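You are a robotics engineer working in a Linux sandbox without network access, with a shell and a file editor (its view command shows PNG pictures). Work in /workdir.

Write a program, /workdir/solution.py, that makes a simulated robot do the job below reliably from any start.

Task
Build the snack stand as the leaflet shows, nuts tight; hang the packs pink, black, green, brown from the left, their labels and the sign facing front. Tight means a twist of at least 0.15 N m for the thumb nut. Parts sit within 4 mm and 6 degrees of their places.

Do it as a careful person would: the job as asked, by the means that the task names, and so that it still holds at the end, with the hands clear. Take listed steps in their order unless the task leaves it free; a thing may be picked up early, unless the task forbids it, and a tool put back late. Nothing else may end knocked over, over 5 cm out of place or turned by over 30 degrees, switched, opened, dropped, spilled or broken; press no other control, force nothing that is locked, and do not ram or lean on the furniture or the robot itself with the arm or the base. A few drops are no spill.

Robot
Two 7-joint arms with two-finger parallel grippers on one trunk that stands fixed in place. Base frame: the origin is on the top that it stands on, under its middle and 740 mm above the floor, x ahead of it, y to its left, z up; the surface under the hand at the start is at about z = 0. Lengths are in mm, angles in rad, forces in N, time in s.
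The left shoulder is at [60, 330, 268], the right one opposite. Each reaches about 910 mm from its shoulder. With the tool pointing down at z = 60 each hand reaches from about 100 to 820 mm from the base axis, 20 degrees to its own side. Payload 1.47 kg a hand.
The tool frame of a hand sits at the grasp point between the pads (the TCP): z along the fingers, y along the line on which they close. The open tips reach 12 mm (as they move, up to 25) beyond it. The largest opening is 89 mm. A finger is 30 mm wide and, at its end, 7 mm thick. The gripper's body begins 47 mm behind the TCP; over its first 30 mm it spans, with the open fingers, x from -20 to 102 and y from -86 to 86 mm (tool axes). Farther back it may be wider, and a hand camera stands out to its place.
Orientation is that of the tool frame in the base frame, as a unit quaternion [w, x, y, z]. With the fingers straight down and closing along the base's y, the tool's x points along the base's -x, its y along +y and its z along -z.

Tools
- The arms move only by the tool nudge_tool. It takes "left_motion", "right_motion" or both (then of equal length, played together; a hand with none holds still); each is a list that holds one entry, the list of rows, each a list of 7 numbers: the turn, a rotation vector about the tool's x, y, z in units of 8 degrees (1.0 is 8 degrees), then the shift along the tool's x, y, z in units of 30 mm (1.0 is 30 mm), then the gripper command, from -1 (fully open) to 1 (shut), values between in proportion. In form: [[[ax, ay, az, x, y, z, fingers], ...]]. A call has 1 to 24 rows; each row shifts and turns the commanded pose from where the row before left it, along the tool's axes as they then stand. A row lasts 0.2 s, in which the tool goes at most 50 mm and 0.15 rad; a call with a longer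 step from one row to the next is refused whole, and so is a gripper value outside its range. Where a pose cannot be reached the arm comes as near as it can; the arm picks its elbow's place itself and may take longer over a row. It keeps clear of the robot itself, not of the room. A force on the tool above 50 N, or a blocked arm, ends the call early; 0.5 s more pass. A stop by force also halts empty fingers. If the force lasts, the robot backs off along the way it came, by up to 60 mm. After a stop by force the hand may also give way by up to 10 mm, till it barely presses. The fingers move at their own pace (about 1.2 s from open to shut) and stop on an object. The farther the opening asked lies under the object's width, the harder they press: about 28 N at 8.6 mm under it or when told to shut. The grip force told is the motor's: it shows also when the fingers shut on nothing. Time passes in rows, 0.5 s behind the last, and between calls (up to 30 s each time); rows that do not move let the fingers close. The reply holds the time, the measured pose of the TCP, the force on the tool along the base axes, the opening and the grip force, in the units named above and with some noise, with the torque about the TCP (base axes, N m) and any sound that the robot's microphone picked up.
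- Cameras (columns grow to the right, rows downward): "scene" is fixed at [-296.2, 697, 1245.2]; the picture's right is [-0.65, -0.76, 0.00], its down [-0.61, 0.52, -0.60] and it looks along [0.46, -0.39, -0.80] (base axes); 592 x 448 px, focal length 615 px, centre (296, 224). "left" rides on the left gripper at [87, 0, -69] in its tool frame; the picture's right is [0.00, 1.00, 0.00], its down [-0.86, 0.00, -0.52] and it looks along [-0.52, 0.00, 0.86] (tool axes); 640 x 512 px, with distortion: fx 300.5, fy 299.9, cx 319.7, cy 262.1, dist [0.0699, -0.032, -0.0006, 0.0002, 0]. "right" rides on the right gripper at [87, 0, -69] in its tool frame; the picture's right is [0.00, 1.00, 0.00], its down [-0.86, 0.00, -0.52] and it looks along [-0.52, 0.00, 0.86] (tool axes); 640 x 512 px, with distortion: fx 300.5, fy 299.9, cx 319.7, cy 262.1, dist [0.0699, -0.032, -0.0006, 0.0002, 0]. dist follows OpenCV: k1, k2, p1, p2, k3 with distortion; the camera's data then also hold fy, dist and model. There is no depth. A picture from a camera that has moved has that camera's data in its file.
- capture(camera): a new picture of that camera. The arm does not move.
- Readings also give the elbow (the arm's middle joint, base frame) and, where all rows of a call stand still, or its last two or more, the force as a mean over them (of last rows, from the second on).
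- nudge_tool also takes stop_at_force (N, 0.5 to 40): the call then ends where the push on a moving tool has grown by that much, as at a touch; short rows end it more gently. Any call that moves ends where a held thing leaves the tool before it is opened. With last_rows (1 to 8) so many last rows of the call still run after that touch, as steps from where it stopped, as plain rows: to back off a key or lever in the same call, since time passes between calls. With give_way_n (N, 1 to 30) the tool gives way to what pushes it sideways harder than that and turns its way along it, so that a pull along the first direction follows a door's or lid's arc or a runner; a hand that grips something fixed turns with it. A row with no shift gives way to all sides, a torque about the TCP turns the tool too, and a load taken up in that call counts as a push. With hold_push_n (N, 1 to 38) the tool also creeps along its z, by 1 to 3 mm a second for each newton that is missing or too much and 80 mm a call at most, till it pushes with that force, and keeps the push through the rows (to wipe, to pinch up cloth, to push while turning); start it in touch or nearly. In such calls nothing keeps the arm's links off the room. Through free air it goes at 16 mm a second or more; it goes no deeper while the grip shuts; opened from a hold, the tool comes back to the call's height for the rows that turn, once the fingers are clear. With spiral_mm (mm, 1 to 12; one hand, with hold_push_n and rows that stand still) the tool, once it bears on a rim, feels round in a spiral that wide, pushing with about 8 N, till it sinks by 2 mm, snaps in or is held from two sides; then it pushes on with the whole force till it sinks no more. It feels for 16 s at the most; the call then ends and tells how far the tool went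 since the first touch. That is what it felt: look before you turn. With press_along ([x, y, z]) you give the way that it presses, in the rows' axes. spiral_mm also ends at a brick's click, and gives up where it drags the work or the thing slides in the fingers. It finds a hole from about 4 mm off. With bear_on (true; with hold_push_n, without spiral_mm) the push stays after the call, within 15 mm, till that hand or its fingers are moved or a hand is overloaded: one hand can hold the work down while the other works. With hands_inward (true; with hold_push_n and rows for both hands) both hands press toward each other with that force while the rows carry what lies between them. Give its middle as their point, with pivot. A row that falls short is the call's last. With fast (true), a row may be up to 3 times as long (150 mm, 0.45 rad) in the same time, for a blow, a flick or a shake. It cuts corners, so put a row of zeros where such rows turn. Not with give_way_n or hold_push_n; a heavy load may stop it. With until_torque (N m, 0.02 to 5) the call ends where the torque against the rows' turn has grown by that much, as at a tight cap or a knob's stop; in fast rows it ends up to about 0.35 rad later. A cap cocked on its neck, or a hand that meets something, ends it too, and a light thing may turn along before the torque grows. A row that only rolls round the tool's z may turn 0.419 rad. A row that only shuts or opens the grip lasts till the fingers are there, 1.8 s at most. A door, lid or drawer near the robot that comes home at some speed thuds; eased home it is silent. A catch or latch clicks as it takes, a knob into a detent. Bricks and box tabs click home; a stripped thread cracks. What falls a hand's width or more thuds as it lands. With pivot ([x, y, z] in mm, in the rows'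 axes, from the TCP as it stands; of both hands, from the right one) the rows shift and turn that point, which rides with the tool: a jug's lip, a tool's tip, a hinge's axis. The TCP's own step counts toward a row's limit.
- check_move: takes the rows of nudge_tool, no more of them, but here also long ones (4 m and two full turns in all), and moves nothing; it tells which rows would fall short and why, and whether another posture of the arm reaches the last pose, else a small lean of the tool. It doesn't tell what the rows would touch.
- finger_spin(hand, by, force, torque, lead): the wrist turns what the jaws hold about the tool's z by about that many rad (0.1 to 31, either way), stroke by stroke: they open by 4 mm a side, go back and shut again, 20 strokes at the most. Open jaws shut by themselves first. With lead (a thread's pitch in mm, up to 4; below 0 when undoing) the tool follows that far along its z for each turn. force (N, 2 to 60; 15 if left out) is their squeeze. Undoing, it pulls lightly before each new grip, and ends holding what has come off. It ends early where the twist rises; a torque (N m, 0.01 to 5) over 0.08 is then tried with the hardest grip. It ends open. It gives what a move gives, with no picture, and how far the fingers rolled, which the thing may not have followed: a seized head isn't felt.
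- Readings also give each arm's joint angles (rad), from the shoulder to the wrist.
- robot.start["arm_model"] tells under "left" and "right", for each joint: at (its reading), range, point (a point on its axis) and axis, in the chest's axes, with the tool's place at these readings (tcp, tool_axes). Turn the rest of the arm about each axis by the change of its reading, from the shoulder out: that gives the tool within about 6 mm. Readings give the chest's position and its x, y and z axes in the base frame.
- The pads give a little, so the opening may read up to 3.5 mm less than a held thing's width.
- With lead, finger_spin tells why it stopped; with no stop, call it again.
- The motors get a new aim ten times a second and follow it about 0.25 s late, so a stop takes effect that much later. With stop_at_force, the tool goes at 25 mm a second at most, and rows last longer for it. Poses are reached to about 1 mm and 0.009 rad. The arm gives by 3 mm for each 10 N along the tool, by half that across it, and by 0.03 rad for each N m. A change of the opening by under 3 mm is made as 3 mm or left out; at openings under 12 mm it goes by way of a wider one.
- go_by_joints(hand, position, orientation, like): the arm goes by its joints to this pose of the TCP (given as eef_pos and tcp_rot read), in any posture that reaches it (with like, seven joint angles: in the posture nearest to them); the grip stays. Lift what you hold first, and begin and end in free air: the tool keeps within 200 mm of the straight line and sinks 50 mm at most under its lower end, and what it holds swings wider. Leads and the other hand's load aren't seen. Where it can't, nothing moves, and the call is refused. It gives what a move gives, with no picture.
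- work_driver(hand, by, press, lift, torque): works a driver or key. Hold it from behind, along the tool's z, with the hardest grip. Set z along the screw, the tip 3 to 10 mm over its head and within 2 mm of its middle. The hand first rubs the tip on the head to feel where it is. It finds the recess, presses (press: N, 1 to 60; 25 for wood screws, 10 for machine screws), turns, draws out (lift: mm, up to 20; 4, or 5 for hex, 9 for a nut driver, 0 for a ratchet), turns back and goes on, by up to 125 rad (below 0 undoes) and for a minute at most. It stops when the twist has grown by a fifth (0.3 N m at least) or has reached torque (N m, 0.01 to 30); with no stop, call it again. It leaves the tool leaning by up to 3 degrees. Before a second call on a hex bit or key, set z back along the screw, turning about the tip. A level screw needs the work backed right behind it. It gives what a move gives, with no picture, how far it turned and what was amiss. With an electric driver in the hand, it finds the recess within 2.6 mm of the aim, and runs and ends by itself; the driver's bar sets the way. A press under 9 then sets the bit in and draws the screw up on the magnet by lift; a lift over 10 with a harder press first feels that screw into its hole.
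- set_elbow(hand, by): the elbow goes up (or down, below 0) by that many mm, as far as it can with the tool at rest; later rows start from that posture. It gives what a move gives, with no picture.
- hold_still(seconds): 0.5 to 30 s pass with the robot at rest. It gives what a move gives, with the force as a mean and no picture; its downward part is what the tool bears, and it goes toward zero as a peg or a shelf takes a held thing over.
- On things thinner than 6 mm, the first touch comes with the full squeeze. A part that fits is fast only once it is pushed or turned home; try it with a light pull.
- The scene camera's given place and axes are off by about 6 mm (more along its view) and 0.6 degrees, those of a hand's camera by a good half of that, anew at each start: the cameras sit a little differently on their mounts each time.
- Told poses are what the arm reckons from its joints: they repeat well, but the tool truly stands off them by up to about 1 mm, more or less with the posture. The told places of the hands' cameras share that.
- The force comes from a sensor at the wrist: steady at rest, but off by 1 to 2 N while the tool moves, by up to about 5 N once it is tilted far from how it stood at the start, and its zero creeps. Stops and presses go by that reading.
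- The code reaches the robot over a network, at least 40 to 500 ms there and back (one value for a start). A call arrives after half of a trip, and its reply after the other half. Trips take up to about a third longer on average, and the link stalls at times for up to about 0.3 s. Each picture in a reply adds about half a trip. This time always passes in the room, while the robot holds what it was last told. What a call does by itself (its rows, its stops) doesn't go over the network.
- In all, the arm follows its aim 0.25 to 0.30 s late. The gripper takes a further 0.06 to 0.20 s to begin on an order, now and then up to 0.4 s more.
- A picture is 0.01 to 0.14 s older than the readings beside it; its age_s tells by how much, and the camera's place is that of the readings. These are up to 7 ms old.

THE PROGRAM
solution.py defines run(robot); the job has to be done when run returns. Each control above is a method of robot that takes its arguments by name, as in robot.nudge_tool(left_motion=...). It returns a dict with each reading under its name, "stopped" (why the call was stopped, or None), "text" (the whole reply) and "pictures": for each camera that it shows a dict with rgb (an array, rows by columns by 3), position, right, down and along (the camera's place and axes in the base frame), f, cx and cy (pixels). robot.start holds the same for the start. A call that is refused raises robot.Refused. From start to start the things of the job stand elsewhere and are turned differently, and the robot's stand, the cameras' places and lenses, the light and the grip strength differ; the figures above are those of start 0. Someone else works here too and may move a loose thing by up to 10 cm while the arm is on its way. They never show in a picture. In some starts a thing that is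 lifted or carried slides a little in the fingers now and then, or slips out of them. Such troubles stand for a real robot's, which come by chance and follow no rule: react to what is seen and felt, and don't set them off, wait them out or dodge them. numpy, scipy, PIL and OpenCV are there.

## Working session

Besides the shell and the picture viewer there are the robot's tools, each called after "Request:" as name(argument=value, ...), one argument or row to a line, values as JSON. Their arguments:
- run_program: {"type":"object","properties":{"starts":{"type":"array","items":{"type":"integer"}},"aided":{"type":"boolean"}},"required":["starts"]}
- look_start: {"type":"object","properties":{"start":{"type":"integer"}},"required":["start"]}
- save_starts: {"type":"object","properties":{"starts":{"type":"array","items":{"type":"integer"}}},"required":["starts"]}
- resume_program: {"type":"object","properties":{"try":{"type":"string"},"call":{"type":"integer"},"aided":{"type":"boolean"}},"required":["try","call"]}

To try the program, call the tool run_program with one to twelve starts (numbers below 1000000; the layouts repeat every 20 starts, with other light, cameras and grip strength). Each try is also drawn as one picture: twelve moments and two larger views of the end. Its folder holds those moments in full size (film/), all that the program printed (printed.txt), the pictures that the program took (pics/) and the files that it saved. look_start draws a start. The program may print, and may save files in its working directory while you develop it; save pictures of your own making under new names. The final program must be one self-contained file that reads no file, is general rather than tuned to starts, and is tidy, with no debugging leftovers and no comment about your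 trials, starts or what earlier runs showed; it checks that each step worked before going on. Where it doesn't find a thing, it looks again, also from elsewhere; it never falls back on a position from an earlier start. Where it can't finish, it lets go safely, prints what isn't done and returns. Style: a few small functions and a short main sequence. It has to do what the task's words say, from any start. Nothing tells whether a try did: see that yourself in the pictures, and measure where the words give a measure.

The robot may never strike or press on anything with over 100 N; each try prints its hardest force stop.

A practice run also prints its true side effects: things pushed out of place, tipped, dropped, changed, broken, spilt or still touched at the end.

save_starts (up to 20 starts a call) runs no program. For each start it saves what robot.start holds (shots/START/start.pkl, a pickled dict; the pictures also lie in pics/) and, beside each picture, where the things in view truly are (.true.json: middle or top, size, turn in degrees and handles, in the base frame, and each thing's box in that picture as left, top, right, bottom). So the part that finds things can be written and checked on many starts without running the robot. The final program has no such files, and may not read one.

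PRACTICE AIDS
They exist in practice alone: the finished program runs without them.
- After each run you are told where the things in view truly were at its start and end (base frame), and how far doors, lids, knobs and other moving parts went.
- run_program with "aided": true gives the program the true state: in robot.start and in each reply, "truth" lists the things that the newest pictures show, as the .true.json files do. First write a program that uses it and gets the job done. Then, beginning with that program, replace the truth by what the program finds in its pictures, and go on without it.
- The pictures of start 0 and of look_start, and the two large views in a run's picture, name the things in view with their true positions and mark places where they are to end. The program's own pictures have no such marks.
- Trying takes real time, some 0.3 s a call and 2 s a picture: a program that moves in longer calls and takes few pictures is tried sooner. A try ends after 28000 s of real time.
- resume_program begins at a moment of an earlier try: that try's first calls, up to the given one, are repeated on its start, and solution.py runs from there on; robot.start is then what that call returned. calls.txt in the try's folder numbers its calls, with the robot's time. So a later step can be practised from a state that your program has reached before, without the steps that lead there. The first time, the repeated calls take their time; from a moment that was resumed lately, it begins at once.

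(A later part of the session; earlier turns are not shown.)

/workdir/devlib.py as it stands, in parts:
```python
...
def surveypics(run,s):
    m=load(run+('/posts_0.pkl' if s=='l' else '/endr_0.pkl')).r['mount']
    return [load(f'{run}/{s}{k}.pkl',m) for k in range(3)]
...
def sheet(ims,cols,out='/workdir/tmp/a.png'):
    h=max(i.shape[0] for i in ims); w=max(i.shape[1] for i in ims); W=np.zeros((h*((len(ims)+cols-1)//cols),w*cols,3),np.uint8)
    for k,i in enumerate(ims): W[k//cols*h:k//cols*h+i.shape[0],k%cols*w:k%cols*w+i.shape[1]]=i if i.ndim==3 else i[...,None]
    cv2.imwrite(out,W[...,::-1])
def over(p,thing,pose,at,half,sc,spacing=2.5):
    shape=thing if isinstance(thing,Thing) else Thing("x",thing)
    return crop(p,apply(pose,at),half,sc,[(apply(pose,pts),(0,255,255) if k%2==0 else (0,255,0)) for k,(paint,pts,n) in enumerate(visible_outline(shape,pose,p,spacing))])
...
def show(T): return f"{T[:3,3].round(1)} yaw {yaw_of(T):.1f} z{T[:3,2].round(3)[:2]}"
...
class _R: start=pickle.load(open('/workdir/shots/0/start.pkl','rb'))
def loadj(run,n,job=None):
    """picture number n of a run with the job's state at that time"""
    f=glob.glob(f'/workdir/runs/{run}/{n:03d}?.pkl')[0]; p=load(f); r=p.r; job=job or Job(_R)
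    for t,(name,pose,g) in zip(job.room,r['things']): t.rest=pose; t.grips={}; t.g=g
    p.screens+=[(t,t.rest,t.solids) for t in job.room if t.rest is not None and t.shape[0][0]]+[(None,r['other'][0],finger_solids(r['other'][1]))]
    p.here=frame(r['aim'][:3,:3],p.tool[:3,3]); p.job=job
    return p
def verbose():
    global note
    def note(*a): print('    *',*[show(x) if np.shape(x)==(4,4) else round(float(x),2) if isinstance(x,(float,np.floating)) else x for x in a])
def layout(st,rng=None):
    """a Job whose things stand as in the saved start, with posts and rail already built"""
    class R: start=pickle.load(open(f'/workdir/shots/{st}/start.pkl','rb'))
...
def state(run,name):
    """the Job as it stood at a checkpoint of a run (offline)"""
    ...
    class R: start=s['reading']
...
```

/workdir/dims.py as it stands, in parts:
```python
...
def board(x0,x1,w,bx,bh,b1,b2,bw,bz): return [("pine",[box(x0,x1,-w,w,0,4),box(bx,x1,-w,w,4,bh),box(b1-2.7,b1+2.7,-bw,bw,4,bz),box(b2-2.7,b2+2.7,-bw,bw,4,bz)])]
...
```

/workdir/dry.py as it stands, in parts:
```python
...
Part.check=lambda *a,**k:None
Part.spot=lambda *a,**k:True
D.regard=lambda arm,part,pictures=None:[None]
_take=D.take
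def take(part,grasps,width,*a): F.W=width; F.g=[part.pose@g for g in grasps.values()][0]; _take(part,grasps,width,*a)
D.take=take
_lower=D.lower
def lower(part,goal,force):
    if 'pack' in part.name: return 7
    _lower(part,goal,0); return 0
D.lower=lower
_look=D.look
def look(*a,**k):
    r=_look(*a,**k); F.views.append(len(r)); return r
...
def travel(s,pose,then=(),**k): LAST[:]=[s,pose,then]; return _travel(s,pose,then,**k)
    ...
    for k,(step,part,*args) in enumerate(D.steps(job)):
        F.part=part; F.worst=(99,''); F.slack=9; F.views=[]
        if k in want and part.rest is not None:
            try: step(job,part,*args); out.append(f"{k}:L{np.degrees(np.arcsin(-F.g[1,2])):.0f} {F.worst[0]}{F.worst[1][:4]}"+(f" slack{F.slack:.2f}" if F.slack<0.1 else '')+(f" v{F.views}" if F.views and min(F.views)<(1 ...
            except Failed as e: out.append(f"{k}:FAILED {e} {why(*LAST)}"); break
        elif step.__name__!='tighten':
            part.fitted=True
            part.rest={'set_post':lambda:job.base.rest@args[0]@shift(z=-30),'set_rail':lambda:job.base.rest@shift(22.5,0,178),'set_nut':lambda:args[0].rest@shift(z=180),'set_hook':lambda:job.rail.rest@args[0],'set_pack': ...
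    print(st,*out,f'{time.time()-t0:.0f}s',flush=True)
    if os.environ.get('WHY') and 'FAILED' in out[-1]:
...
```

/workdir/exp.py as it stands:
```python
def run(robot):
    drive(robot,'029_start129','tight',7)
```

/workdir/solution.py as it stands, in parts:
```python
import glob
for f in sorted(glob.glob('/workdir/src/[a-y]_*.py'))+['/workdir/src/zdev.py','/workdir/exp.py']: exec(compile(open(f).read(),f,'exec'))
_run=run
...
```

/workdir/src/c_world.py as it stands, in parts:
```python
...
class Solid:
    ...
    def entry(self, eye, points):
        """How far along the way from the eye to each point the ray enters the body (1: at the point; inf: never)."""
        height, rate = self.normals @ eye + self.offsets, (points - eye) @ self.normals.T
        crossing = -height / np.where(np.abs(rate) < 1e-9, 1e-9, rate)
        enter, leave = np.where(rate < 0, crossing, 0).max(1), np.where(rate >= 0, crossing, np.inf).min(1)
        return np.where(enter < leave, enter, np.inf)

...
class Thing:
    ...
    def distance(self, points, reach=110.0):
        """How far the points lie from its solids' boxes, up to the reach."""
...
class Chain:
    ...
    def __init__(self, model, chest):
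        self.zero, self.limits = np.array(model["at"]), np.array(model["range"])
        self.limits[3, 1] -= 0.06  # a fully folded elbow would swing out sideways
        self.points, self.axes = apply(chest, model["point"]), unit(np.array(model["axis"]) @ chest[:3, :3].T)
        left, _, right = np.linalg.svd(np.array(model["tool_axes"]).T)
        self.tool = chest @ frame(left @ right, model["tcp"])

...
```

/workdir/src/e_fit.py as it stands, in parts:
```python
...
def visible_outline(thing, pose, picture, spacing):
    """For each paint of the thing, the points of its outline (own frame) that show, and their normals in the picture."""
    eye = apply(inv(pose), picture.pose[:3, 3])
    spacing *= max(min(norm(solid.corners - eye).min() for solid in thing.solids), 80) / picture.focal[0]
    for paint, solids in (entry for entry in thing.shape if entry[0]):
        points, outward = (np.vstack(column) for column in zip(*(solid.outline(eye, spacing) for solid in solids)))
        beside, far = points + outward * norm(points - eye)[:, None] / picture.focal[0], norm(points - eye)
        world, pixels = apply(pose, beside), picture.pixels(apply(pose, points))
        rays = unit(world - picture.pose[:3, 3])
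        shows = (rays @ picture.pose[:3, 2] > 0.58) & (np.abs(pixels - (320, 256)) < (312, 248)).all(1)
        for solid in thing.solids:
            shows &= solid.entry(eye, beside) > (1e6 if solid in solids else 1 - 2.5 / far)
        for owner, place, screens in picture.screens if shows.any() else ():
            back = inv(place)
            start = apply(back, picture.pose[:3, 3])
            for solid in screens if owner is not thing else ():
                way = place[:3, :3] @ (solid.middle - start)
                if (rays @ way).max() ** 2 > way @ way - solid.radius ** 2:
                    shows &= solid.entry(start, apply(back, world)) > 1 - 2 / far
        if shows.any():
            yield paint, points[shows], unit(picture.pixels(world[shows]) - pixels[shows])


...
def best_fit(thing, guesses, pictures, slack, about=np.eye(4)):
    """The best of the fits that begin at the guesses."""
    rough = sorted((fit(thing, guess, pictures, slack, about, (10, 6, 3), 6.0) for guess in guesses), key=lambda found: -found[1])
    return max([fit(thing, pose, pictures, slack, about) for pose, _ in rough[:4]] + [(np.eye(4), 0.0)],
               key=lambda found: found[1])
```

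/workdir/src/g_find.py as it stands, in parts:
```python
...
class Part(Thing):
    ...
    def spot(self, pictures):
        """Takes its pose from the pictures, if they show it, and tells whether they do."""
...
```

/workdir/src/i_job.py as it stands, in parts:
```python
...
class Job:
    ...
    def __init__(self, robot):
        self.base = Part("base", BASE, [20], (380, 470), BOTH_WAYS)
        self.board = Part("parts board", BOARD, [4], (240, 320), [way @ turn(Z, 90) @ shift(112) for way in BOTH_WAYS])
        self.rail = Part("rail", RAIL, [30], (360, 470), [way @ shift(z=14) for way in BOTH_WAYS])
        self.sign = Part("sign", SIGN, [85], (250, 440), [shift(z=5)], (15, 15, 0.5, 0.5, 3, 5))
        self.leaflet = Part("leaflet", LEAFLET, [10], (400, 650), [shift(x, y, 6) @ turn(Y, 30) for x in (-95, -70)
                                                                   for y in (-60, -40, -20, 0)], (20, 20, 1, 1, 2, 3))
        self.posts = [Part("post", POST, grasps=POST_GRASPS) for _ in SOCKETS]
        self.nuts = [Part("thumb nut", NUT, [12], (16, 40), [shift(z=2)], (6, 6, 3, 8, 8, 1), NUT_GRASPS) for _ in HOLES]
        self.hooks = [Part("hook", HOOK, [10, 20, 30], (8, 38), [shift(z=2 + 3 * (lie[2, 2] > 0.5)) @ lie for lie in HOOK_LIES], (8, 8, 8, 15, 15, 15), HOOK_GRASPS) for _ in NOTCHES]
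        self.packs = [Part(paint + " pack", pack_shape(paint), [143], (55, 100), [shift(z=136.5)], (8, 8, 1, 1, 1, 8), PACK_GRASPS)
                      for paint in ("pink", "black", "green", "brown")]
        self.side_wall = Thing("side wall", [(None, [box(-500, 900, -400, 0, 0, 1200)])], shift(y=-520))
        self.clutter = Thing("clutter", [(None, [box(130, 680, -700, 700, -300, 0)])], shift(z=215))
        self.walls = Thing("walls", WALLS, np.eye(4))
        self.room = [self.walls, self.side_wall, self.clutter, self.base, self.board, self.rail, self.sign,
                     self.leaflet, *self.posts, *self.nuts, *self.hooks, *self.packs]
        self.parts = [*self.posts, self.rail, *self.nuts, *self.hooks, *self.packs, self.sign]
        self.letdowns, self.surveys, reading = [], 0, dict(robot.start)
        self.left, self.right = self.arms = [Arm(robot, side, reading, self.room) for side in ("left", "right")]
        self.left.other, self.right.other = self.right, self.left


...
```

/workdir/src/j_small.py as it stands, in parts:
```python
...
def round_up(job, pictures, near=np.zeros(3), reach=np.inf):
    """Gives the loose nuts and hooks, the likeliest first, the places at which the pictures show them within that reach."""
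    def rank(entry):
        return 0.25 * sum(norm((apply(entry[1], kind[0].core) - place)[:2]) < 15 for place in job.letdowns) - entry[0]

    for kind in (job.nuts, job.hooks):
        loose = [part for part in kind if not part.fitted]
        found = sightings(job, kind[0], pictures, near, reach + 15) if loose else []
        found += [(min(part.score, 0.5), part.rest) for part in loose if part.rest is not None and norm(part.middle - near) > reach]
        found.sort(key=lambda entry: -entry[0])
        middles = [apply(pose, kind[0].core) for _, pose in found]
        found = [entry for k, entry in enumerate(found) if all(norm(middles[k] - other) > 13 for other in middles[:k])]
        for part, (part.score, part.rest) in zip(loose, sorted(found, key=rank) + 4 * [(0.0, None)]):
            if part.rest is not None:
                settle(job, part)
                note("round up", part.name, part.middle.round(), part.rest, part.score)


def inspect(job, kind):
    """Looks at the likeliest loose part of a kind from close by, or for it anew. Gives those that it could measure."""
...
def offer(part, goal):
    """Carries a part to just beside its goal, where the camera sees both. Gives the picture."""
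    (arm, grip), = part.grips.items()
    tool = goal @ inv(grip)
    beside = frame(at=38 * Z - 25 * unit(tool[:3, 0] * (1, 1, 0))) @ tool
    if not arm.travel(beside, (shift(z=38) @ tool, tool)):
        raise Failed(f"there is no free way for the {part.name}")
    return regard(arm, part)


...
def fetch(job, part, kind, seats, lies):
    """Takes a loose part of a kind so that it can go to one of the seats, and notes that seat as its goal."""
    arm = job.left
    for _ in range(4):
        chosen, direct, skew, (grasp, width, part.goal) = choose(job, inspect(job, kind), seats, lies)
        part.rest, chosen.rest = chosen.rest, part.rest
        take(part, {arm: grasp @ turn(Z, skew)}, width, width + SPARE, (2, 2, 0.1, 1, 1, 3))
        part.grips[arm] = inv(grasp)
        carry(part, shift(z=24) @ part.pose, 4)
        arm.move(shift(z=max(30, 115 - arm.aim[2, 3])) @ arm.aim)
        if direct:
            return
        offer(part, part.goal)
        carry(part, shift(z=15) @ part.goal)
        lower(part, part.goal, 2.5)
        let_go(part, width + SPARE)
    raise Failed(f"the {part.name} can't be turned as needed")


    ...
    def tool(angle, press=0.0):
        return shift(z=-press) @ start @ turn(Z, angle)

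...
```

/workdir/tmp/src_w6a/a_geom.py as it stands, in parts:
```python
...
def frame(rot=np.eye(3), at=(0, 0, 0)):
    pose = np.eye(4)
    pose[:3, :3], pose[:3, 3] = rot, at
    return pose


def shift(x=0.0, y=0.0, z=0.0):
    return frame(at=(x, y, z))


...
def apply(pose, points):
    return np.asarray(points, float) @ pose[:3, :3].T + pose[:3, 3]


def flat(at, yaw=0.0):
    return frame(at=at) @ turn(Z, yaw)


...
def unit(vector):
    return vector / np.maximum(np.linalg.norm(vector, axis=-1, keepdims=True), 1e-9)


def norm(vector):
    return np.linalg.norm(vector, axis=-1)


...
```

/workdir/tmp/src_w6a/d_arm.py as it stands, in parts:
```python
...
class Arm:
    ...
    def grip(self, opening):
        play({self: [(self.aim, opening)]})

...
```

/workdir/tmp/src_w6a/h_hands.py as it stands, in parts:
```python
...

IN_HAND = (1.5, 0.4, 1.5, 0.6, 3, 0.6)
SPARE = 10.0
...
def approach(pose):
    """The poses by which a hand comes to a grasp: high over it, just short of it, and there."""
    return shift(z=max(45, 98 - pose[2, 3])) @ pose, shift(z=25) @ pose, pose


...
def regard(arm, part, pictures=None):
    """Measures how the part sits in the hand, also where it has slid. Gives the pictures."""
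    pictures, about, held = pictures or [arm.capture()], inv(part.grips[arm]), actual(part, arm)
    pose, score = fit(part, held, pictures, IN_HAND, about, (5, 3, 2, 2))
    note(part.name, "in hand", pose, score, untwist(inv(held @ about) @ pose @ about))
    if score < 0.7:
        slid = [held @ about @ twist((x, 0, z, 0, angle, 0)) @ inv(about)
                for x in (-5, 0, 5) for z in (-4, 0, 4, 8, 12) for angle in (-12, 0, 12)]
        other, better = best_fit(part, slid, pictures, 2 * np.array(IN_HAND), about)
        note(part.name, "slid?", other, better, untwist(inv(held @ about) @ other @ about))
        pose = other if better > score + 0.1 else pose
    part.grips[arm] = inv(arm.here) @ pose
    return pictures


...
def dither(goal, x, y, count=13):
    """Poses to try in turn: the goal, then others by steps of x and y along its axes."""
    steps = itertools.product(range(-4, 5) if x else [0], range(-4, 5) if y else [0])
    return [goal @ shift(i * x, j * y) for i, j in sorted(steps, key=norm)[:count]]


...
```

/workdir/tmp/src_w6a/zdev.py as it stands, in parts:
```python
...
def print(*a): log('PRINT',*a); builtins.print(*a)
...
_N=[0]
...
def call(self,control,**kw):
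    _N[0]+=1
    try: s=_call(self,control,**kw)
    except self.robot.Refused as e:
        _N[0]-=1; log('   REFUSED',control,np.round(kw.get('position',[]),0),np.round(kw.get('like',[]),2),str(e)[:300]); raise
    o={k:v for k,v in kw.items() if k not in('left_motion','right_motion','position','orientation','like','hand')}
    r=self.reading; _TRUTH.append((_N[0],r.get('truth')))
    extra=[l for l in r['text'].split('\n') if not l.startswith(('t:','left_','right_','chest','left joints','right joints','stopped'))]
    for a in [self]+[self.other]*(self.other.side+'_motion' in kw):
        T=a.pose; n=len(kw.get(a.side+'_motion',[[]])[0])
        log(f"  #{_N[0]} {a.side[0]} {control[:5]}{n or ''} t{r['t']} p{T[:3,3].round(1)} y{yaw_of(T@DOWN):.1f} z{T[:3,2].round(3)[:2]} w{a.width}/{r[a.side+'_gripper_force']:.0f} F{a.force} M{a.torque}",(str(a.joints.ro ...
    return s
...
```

View /workdir/tmp/a.png

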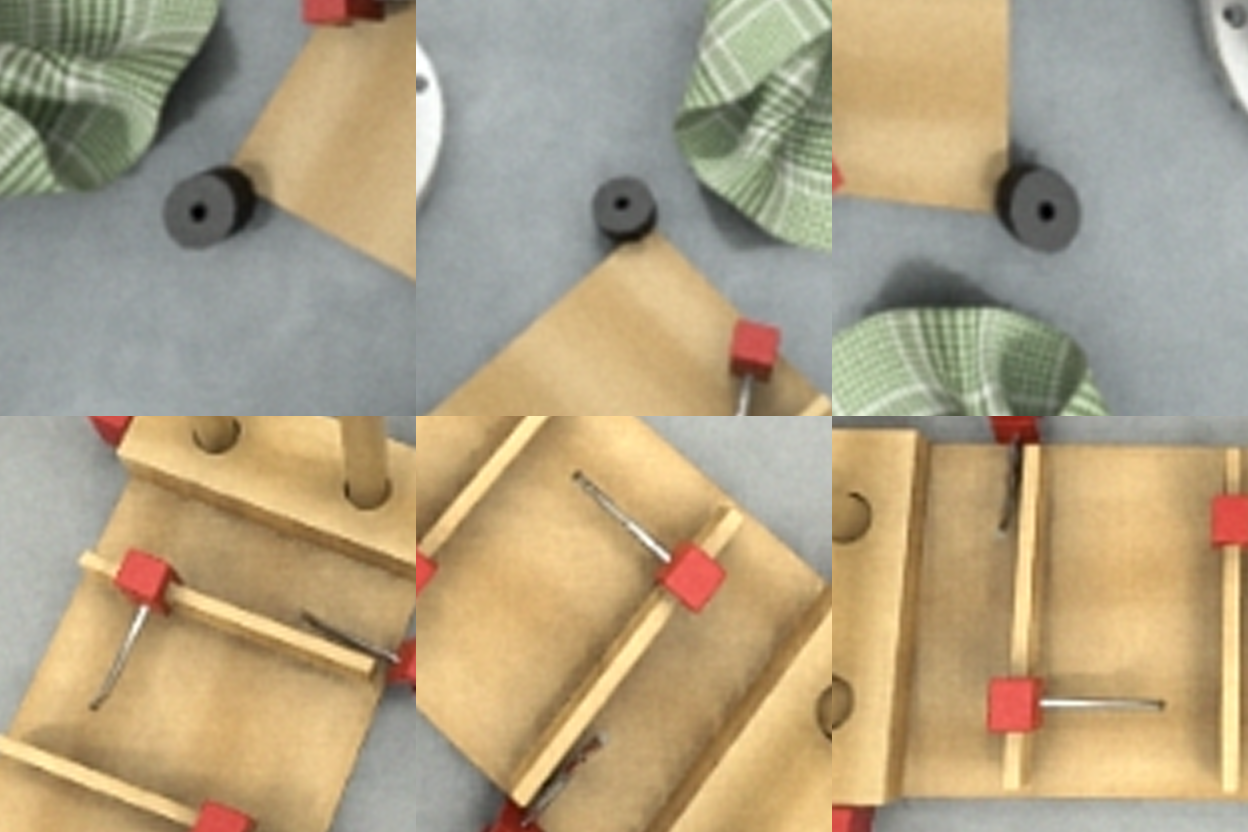

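```bash
cd /workdir && python - <<'E'
p='src/e_fit.py'; s=open(p).read()
s=s.replace("for solid in screens if owner is not thing else ():","for solid in () if owner and owner.name == thing.name else screens:")
open(p,'w').write(s)
p='src/i_job.py'; s=open(p).read()
s=s.replace('''(16, 40), [shift(z=2)], (6, 6, 3, 8, 8, 1)''','''(16, 40), dither(shift(z=2), 7, 7, 9), (6, 6, 3, 8, 8, 1)''')
open(p,'w').write(s)
E
cat > tmp/t6.py <<'E'
from devlib import *
verbose()
ims=[]
for r,st in (('runs/012_start109',9),('runs/012_start117',17)):
    pics=surveypics(r,'l')+surveypics(r,'r'); job=layout(st); job.board.spot(pics); job.leaflet.spot(pics)
    round_up(job,pics)
m=job.hooks[0]
pose,sc=best_fit(m,[flat((462,344,0))@w for w in m.ways],pics,m.slack); print(show(pose),sc,apply(inv(job.leaflet.rest)@pose,m.core))
sheet([over(p,job.leaflet,job.leaflet.rest,apply(inv(job.leaflet.rest),(470,344,10)),52,4) for p in pics[:3]],3)
job=state('031','s8'); job.board.bounds[1,1,2]=30
for ns in ((245,247,249),(345,347,349)):
    pics=[loadj('031_start129',n,job) for n in ns]; t0=time.time()
    for h in job.hooks[1:]: h.rest=None
    print(ns); round_up(job,pics,np.array([385,290,15.]) if ns[0]<300 else np.array([436,306,40.]),60); print(time.time()-t0)
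E
OMP_NUM_THREADS=1 timeout 400 ./py tmp/t6.py
```

```text
    * parts board spot 2 [437.9 305.3   0. ] yaw -5.9 z[0. 0.] 0.73
    * leaflet spot 16 [483.  338.9   7.3] yaw -0.2 z[0.51 0.  ] 0.87
    * round up thumb nut [226. 253.   8.] [226.4 253.7   2.6] yaw 75.9 z[-0.04 -0.19] 0.9
    * round up thumb nut [191. 391.   9.] [191.9 391.3   3. ] yaw 18.9 z[-0.18  0.01] 0.89
    * round up hook [295. 288.  26.] [295.  288.8  10.9] yaw -4.8 z[ 0.03 -0.02] 0.79
    * round up hook [270. 380.  24.] [268.8 383.2   9. ] yaw 117.5 z[ 0.09 -0.21] 0.78
    * round up hook [398. 294.  14.] [412.4 290.5  15.8] yaw -104.0 z[-0.96  0.24] 0.75
    * round up hook [371. 280.  26.] [372.4 279.7  10.9] yaw -7.1 z[-0.07 -0.01] 0.74
    * parts board spot 2 [462.5 268.1   0. ] yaw -1.0 z[0. 0.] 0.76
    * leaflet spot 16 [535.3 303.    5.6] yaw -0.1 z[0.51 0.  ] 0.9
    * round up thumb nut [236. 240.  10.] [235.9 239.9   4.3] yaw 26.6 z[-0.02  0.  ] 0.92
    * round up thumb nut [208. 292.   9.] [209.3 292.3   3.1] yaw -14.2 z[-0.2 -0. ] 0.91
    * round up hook [323. 239.  26.] [322.9 239.1  10.9] yaw 0.1 z[-0.01 -0.03] 0.8
    * round up hook [401. 302.  34.] [403.5 304.8  19.3] yaw 91.8 z[-0.19 -0.19] 0.77
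    * round up hook [406. 193.  18.] [406.4 198.1   3.1] yaw -83.0 z[-0.01 -0.31] 0.7
    * round up hook [ 372. -456.    7.] [ 370.9 -451.7   21.4] yaw 173.8 z[ 0.05 -0.3 ] 0.53
[459.9 341.8   6.5] yaw 175.2 z[-0.04  0.  ] 0.5197265560798136 [-73.77  38.94 -24.3 ]
(245, 247, 249)
    * round up hook [396. 295.  13.] [411.1 291.2  12.7] yaw -104.6 z[-0.97  0.25] 0.74
    * round up hook [369. 281.  26.] [369.  280.7  10.8] yaw -8.2 z[0.01 0.  ] 0.7
    * round up hook [380. 288.  20.] [378.5 275.6  11.5] yaw -3.4 z[0.11 0.81] 0.35
9.482855319976807
(345, 347, 349)
    * round up hook [436. 307.  39.] [442.  293.4  39.3] yaw -157.3 z[-0.39  0.92] 0.7
    * round up hook [369. 281.  26.] [369.6 280.2  10.8] yaw -6.6 z[-0.06  0.02] 0.68
11.47680115699768
```

View /workdir/tmp/a.png

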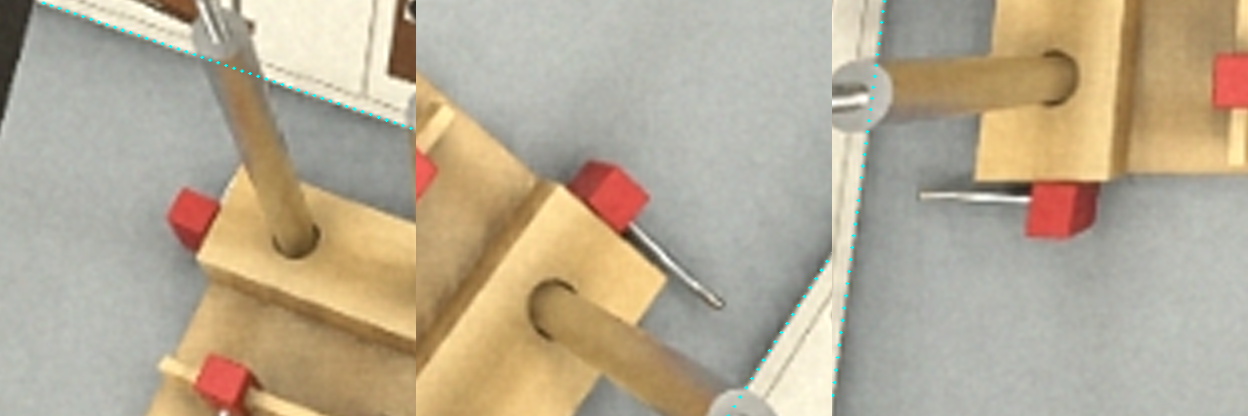

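```bash
cd /workdir && python - <<'E'
p='src/j_small.py'; s=open(p).read()
s=s.replace('''        return 0.25 * sum(norm((apply(entry[1], kind[0].core) - place)[:2]) < 15 for place in job.letdowns) - entry[0]
''','''        middle = apply(entry[1], kind[0].core)
        return job.board.distance(middle, 999.0) / 2000 + sum(norm(middle - place) < 15 for place in job.letdowns) / 4 - entry[0]
''')
s=s.replace('''        found = [entry for k, entry in enumerate(found) if all(norm(middles[k] - other) > 13 for other in middles[:k])]
''','''        found = [(score, pose) for k, (score, pose) in enumerate(found)
                 if all(norm(middles[k] - other) > (13 if score >= 0.5 else 22) for other in middles[:k])]
''')
s=s.replace('''    beside = frame(at=38 * Z - 25 * unit(tool[:3, 0] * (1, 1, 0))) @ tool
    if not arm.travel(beside, (shift(z=38) @ tool, tool)):
''','''    beside = [frame(at=38 * Z - aside * unit(tool[:3, 0] * (1, 1, 0))) @ tool for aside in (25, 12, 0)]
    if not any(arm.travel(pose, (beside[-1], tool)) for pose in beside):
''')
s=s.replace('''        chosen, direct, skew, (grasp, width, part.goal) = choose(job, inspect(job, kind), seats, lies)
''','''        measured = inspect(job, kind)
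        arm.grip(part.grasps[0][1] + SPARE)
        chosen, direct, skew, (grasp, width, part.goal) = choose(job, measured, seats, lies)
''')
open(p,'w').write(s)
p='src/h_hands.py'; s=open(p).read()
s=s.replace("IN_HAND = (1.5, 0.4, 1.5, 0.6, 3, 0.6)","IN_HAND = (1.5, 0.4, 1.5, 1.0, 3, 1.0)").replace("better > score + 0.1 ","better > score + 0.15 ")
open(p,'w').write(s)
p='dry.py'; s=open(p).read()
s=s.replace("Part.spot=lambda *a,**k:True\n","""Part.spot=lambda *a,**k:True
def round_up(job,pictures,near=None,reach=0):
    for kind in (job.nuts,job.hooks):
        loose=[p for p in kind if not p.fitted]; R=[p.rest for p in loose if p.rest is not None]
        R.sort(key=lambda r:sum(norm(apply(r,kind[0].core)-l)<15 for l in job.letdowns))
        for p,r in zip(loose,R+[None]*4): p.rest=r; p.score=0 if r is None else 0.8 if near is not None and norm(p.middle-near)<75 else 0.5
D.round_up=round_up
_choose=D.choose
def choose(*a):
    r=_choose(*a); F.how+='' if r[1] else f's{r[2]}'; return r
D.choose=choose
""")
s=s.replace("F.views=[]\n","F.views=[]; F.how=''\n").replace('''out.append(f"{k}:L{np''','''out.append(f"{k}:{F.how}L{np''')
s=s.replace("            try: step(job,part,*args); out","            try:\n              try: step(job,part,*args)\n              except Failed as e:\n                if 'no room' not in str(e): raise\n                F.how+='NOROOM'; round_up(job,None); step(job,part,*args)\n              out")
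open(p,'w').write(s)
E
export OMP_NUM_THREADS=1; timeout 570 ./dryall 3,4,7,8,9,10
```

```text
0 3:L-0 1wall slack0.09 4:L8 1rail slack0.05 7:L0 3part slack0.06 8:s0s0L0 2part 9:L14 -2part 10:FAILED there is no room to grasp a hook 
    from [392. 302. 173.] [ 0.61 -0.59 -0.52  2.72 -0.41  0.83 -2.74] gap [42.] [] raised 5
    to [392. 302. 173.] z[ 0.15  0.   -0.99] postures 17 plain 17 choices 17 [ 0.61 -0.59 -0.52  2.72 -0.41  0.83 -2.74] [] raised 5 31s
1 3:L8 -1rail slack0.04 4:L-0 1part slack-9.00 7:L0 2part slack0.06 8:L0 2part slack0.04 9:FAILED there is no free way for the hook 
    from [429. 307. 115.] [-0.15  0.24 -0.12  2.17  0.59  1.37 -2.63] gap [27.] [] raised 5
    to [398. 288. 102.] z[ 0.71  0.05 -0.71] postures 0 plain 0 choices 0  18s
2 3:L-0 2part 4:L4 1part 7:L-0 0part 8:L0 3part 9:L0 3part 10:L9 1leaf 16s
3 3:L4 1part slack0.05 4:L0 2part slack0.05 7:L42 2wall 8:L0 3part 9:L0 2part 10:L0 2part 8s
4 3:L-0 1part slack0.04 4:L0 2part slack0.06 7:L-0 3rail 8:L-26 2wall 9:L0 4rail slack0.08 10:L0 3part 10s
5 3:L15 1part slack0.07 4:L8 1part slack0.07 7:L34 2rail slack0.08 8:L0 3part slack0.05 9:L42 -2part slack0.08 10:L0 3part 18s
6 3:L4 1part slack0.06 4:L8 1part slack0.04 7:L0 2part slack0.06 8:L0 2part slack0.08 9:L0 3part 10:L0 2part 7s
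7 3:L24 2part slack0.05 4:L-24 1rail slack0.05 7:L0 3part slack0.04 8:L0 2rail slack0.07 9:L0 3part 10:L-0 2leaf 9s
8 3:L-8 1part slack0.07 4:L4 1part slack0.04 7:L-0 -1part slack0.07 8:L0 2part 9:L0 1part 10:L0 2part 15s
9 3:L-15 -2part slack0.04 4:L4 1part slack0.07 7:L15 -1wall slack0.05 8:L0 2part slack0.04 9:L0 2part 10:FAILED there is no room to grasp a hook 
    from [415. 333. 166.] [ 0.81 -0.59 -0.81  2.65 -0.58  0.84 -2.71] gap [42.] [] raised 5
    to [415. 333. 166.] z[ 0.15  0.   -0.99] postures 15 plain 14 choices 14 [ 0.81 -0.59 -0.81  2.65 -0.58  0.84 -2.71] [] raised 5 10s
10 3:L8 -1rail slack0.08 4:L8 1part slack0.04 7:L0 2part slack0.04 8:L0 2part slack0.06 9:L0 2part 10:L0 2part 8s
11 3:L8 -1rail slack0.06 7:L-15 2rail slack0.05 8:L0 3part 9:L0 2part 10:L34 1wall 11s
12 3:L4 1part slack0.08 4:L4 1part slack0.06 7:L0 3part 8:L0 3part 9:L0 3part 10:L0 3part 7s
13 3:L8 -1rail slack0.08 4:L8 1part slack0.05 7:L0 3part slack0.04 8:L0 3part 9:L0 2part 10:s0s0L0 2part 22s
14 3:L8 1part slack0.06 4:L-8 1part slack0.07 7:L1 2rail slack0.04 8:L0 4rail 9:L42 2wall 10:L0 3part 14s
15 3:L10 1part slack0.06 4:L4 1part slack0.04 7:L0 2part slack0.04 8:L0 4part 9:s0s0L0 2part 10:L5 2part slack0.07 18s
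16 3:L-0 2part slack0.07 4:L0 2part slack-9.00 7:L-0 3rail slack0.07 8:L0 2part 9:L0 2part 10:L0 2part 7s
17 3:L-0 1part slack0.06 4:L4 1part slack0.05 7:L-1 2rail 8:L0 2part 9:L0 2part 10:L0 1leaf 11s
18 3:L0 2part 4:L4 1part slack0.04 7:L-30 2rail 8:L0 2part 9:L0 2part 10:L0 2part 7s
19 3:L12 2part slack0.08 4:L4 1part slack0.05 7:L-0 3rail slack0.06 8:L0 3part 9:L5 2rail 10:L0 3part 8s
```

```bash
cd /workdir && python - <<'E'
p='src/j_small.py'; s=open(p).read()
s=s.replace('''    tool = goal @ inv(grip)
    beside = [frame(at=38 * Z - aside * unit(tool[:3, 0] * (1, 1, 0))) @ tool for aside in (25, 12, 0)]
    if not any(arm.travel(pose, (beside[-1], tool)) for pose in beside):
''','''    poses = approach(goal @ inv(grip))
    if not any(arm.travel(frame(at=-aside * unit(poses[0][:3, 0] * (1, 1, 0))) @ poses[0], poses) for aside in (25, 12, 0)):
''')
open(p,'w').write(s)
p='src/c_world.py'; s=open(p).read()
s=s.replace("        self.limits[3, 1] -= 0.06  # a fully folded elbow would swing out sideways\n","        self.limits[3] += (0.8, -0.06)  # a stretched or a fully folded elbow would swing out sideways\n")
open(p,'w').write(s)
E
export OMP_NUM_THREADS=1; timeout 570 ./dryall 0,1,2,3,4,9 | sed 's/ slack0.0[4-9]//g'
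```

```text
0 0:L0 14post 1:L0 42base 2:L0 2sign 3:L-0 1wall 4:L8 1wall 9:L14 -2part 7s
1 0:L-0 14post 1:L-0 42base 2:L-0 11post 3:L8 -1rail 4:L-0 1part 9:s0s0L0 1part 21s
2 0:L-0 14post 1:L-0 42base 2:L0 2sign 3:L-0 2part 4:L4 1part 9:L0 3part 15s
3 0:L-0 14post 1:L-0 42base 2:L0 1sign 3:L4 1part 4:L0 2part 9:L0 2part 5s
4 0:L0 14post 1:L0 42base 2:L0 2sign 3:L-0 1part 4:L0 2part 9:L0 4rail 5s
5 0:L-0 14post 1:L-0 42base 2:L0 2sign 3:L15 1part 4:L8 1part 9:s0L0 2wall 17s
6 0:L0 14post 1:L0 42base 2:L0 2sign 3:L4 1part 4:L8 1part 9:L0 3part 7s
7 0:L-0 14post 1:L-0 42base 2:L0 2sign 3:L24 2part 4:L-24 1wall 9:L0 3part 7s
8 0:L-0 14post 1:L1 42base 2:L0 2sign 3:L-8 1part 4:L4 1part 9:L0 1part 15s
9 0:L0 14post 1:L0 42base 2:L0 1sign 3:L-15 -2part 4:L4 1part 9:L0 2part 8s
10 0:L-0 14post 1:L-0 42base 2:L0 1sign 3:L8 1part 4:L8 1part 9:L0 2part 8s
11 0:L-0 14post 1:L-0 42base 2:L0 1sign 3:L8 -1rail 9:L0 2part 5s
12 0:L0 14post 1:L0 42base 2:L0 2sign 3:L4 1part 4:L4 1part 9:L0 3part 6s
13 0:L-0 14post 1:L-0 42base 2:L0 1sign 3:L8 -1rail 4:L8 1part 9:L0 2part 8s
14 0:L-0 14post 1:L-0 42base 2:L-0 1sign 3:L8 1part 4:L-8 1part 9:L42 2wall 11s
15 0:L-0 14post 1:L-0 42base 2:L0 1sign 3:L10 1part 4:L4 1part 9:s0s0L0 2part 17s
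16 0:L-0 14post 1:L-0 42base 2:L0 2sign 3:L-0 2part 4:L4 1part 9:L0 2part 14s
17 0:L0 14post 1:L0 42base 2:L-0 11post 3:L-0 1part 4:L4 1part 9:L0 2part 6s
18 0:L0 14post 1:L-1 42base 2:L0 1sign 3:L0 2part 4:L4 1part 9:L0 2part 6s
19 0:L-0 12wall 1:L-0 42base 2:L0 1sign 3:L12 2part 4:L4 1part 9:L5 2rail 7s
```

```bash
cd /workdir && python - <<'E'
p='src/zdev.py'; s=open(p).read()
s=s.replace("    _N[0]+=1\n    try: s=_call","    if self.reading['t']>CAP[0]: raise RuntimeError('dev time cap')\n    _N[0]+=1\n    try: s=_call")
s=s.replace("_N=[0]\n","_N=[0]; CAP=[1900]\n")
s+='''
_persist=persist
def persist(job,step,part,*a):
    """dev: give up after 3 failures of one step"""
    n=[0]
    def counted(*b):
        n[0]+=1
        if n[0]>3: raise RuntimeError('dev: 3 failures')
        return step(*b)
    return _persist(job,counted,part,*a)
'''
open(p,'w').write(s)
E
echo 'def run(robot):
    drive(robot)' > exp.py; ls -l --time-style=full-iso runs/031_start129/{219l,242l,285l,352l}.png runs/031_start129/log.txt | awk '{print $7,$9}'
```

```text
16:18:33.287779222 runs/031_start129/219l.png
16:19:57.847782312 runs/031_start129/242l.png
16:22:40.067788241 runs/031_start129/285l.png
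16:26:43.239797129 runs/031_start129/352l.png
16:56:31.751862498 runs/031_start129/log.txt
```

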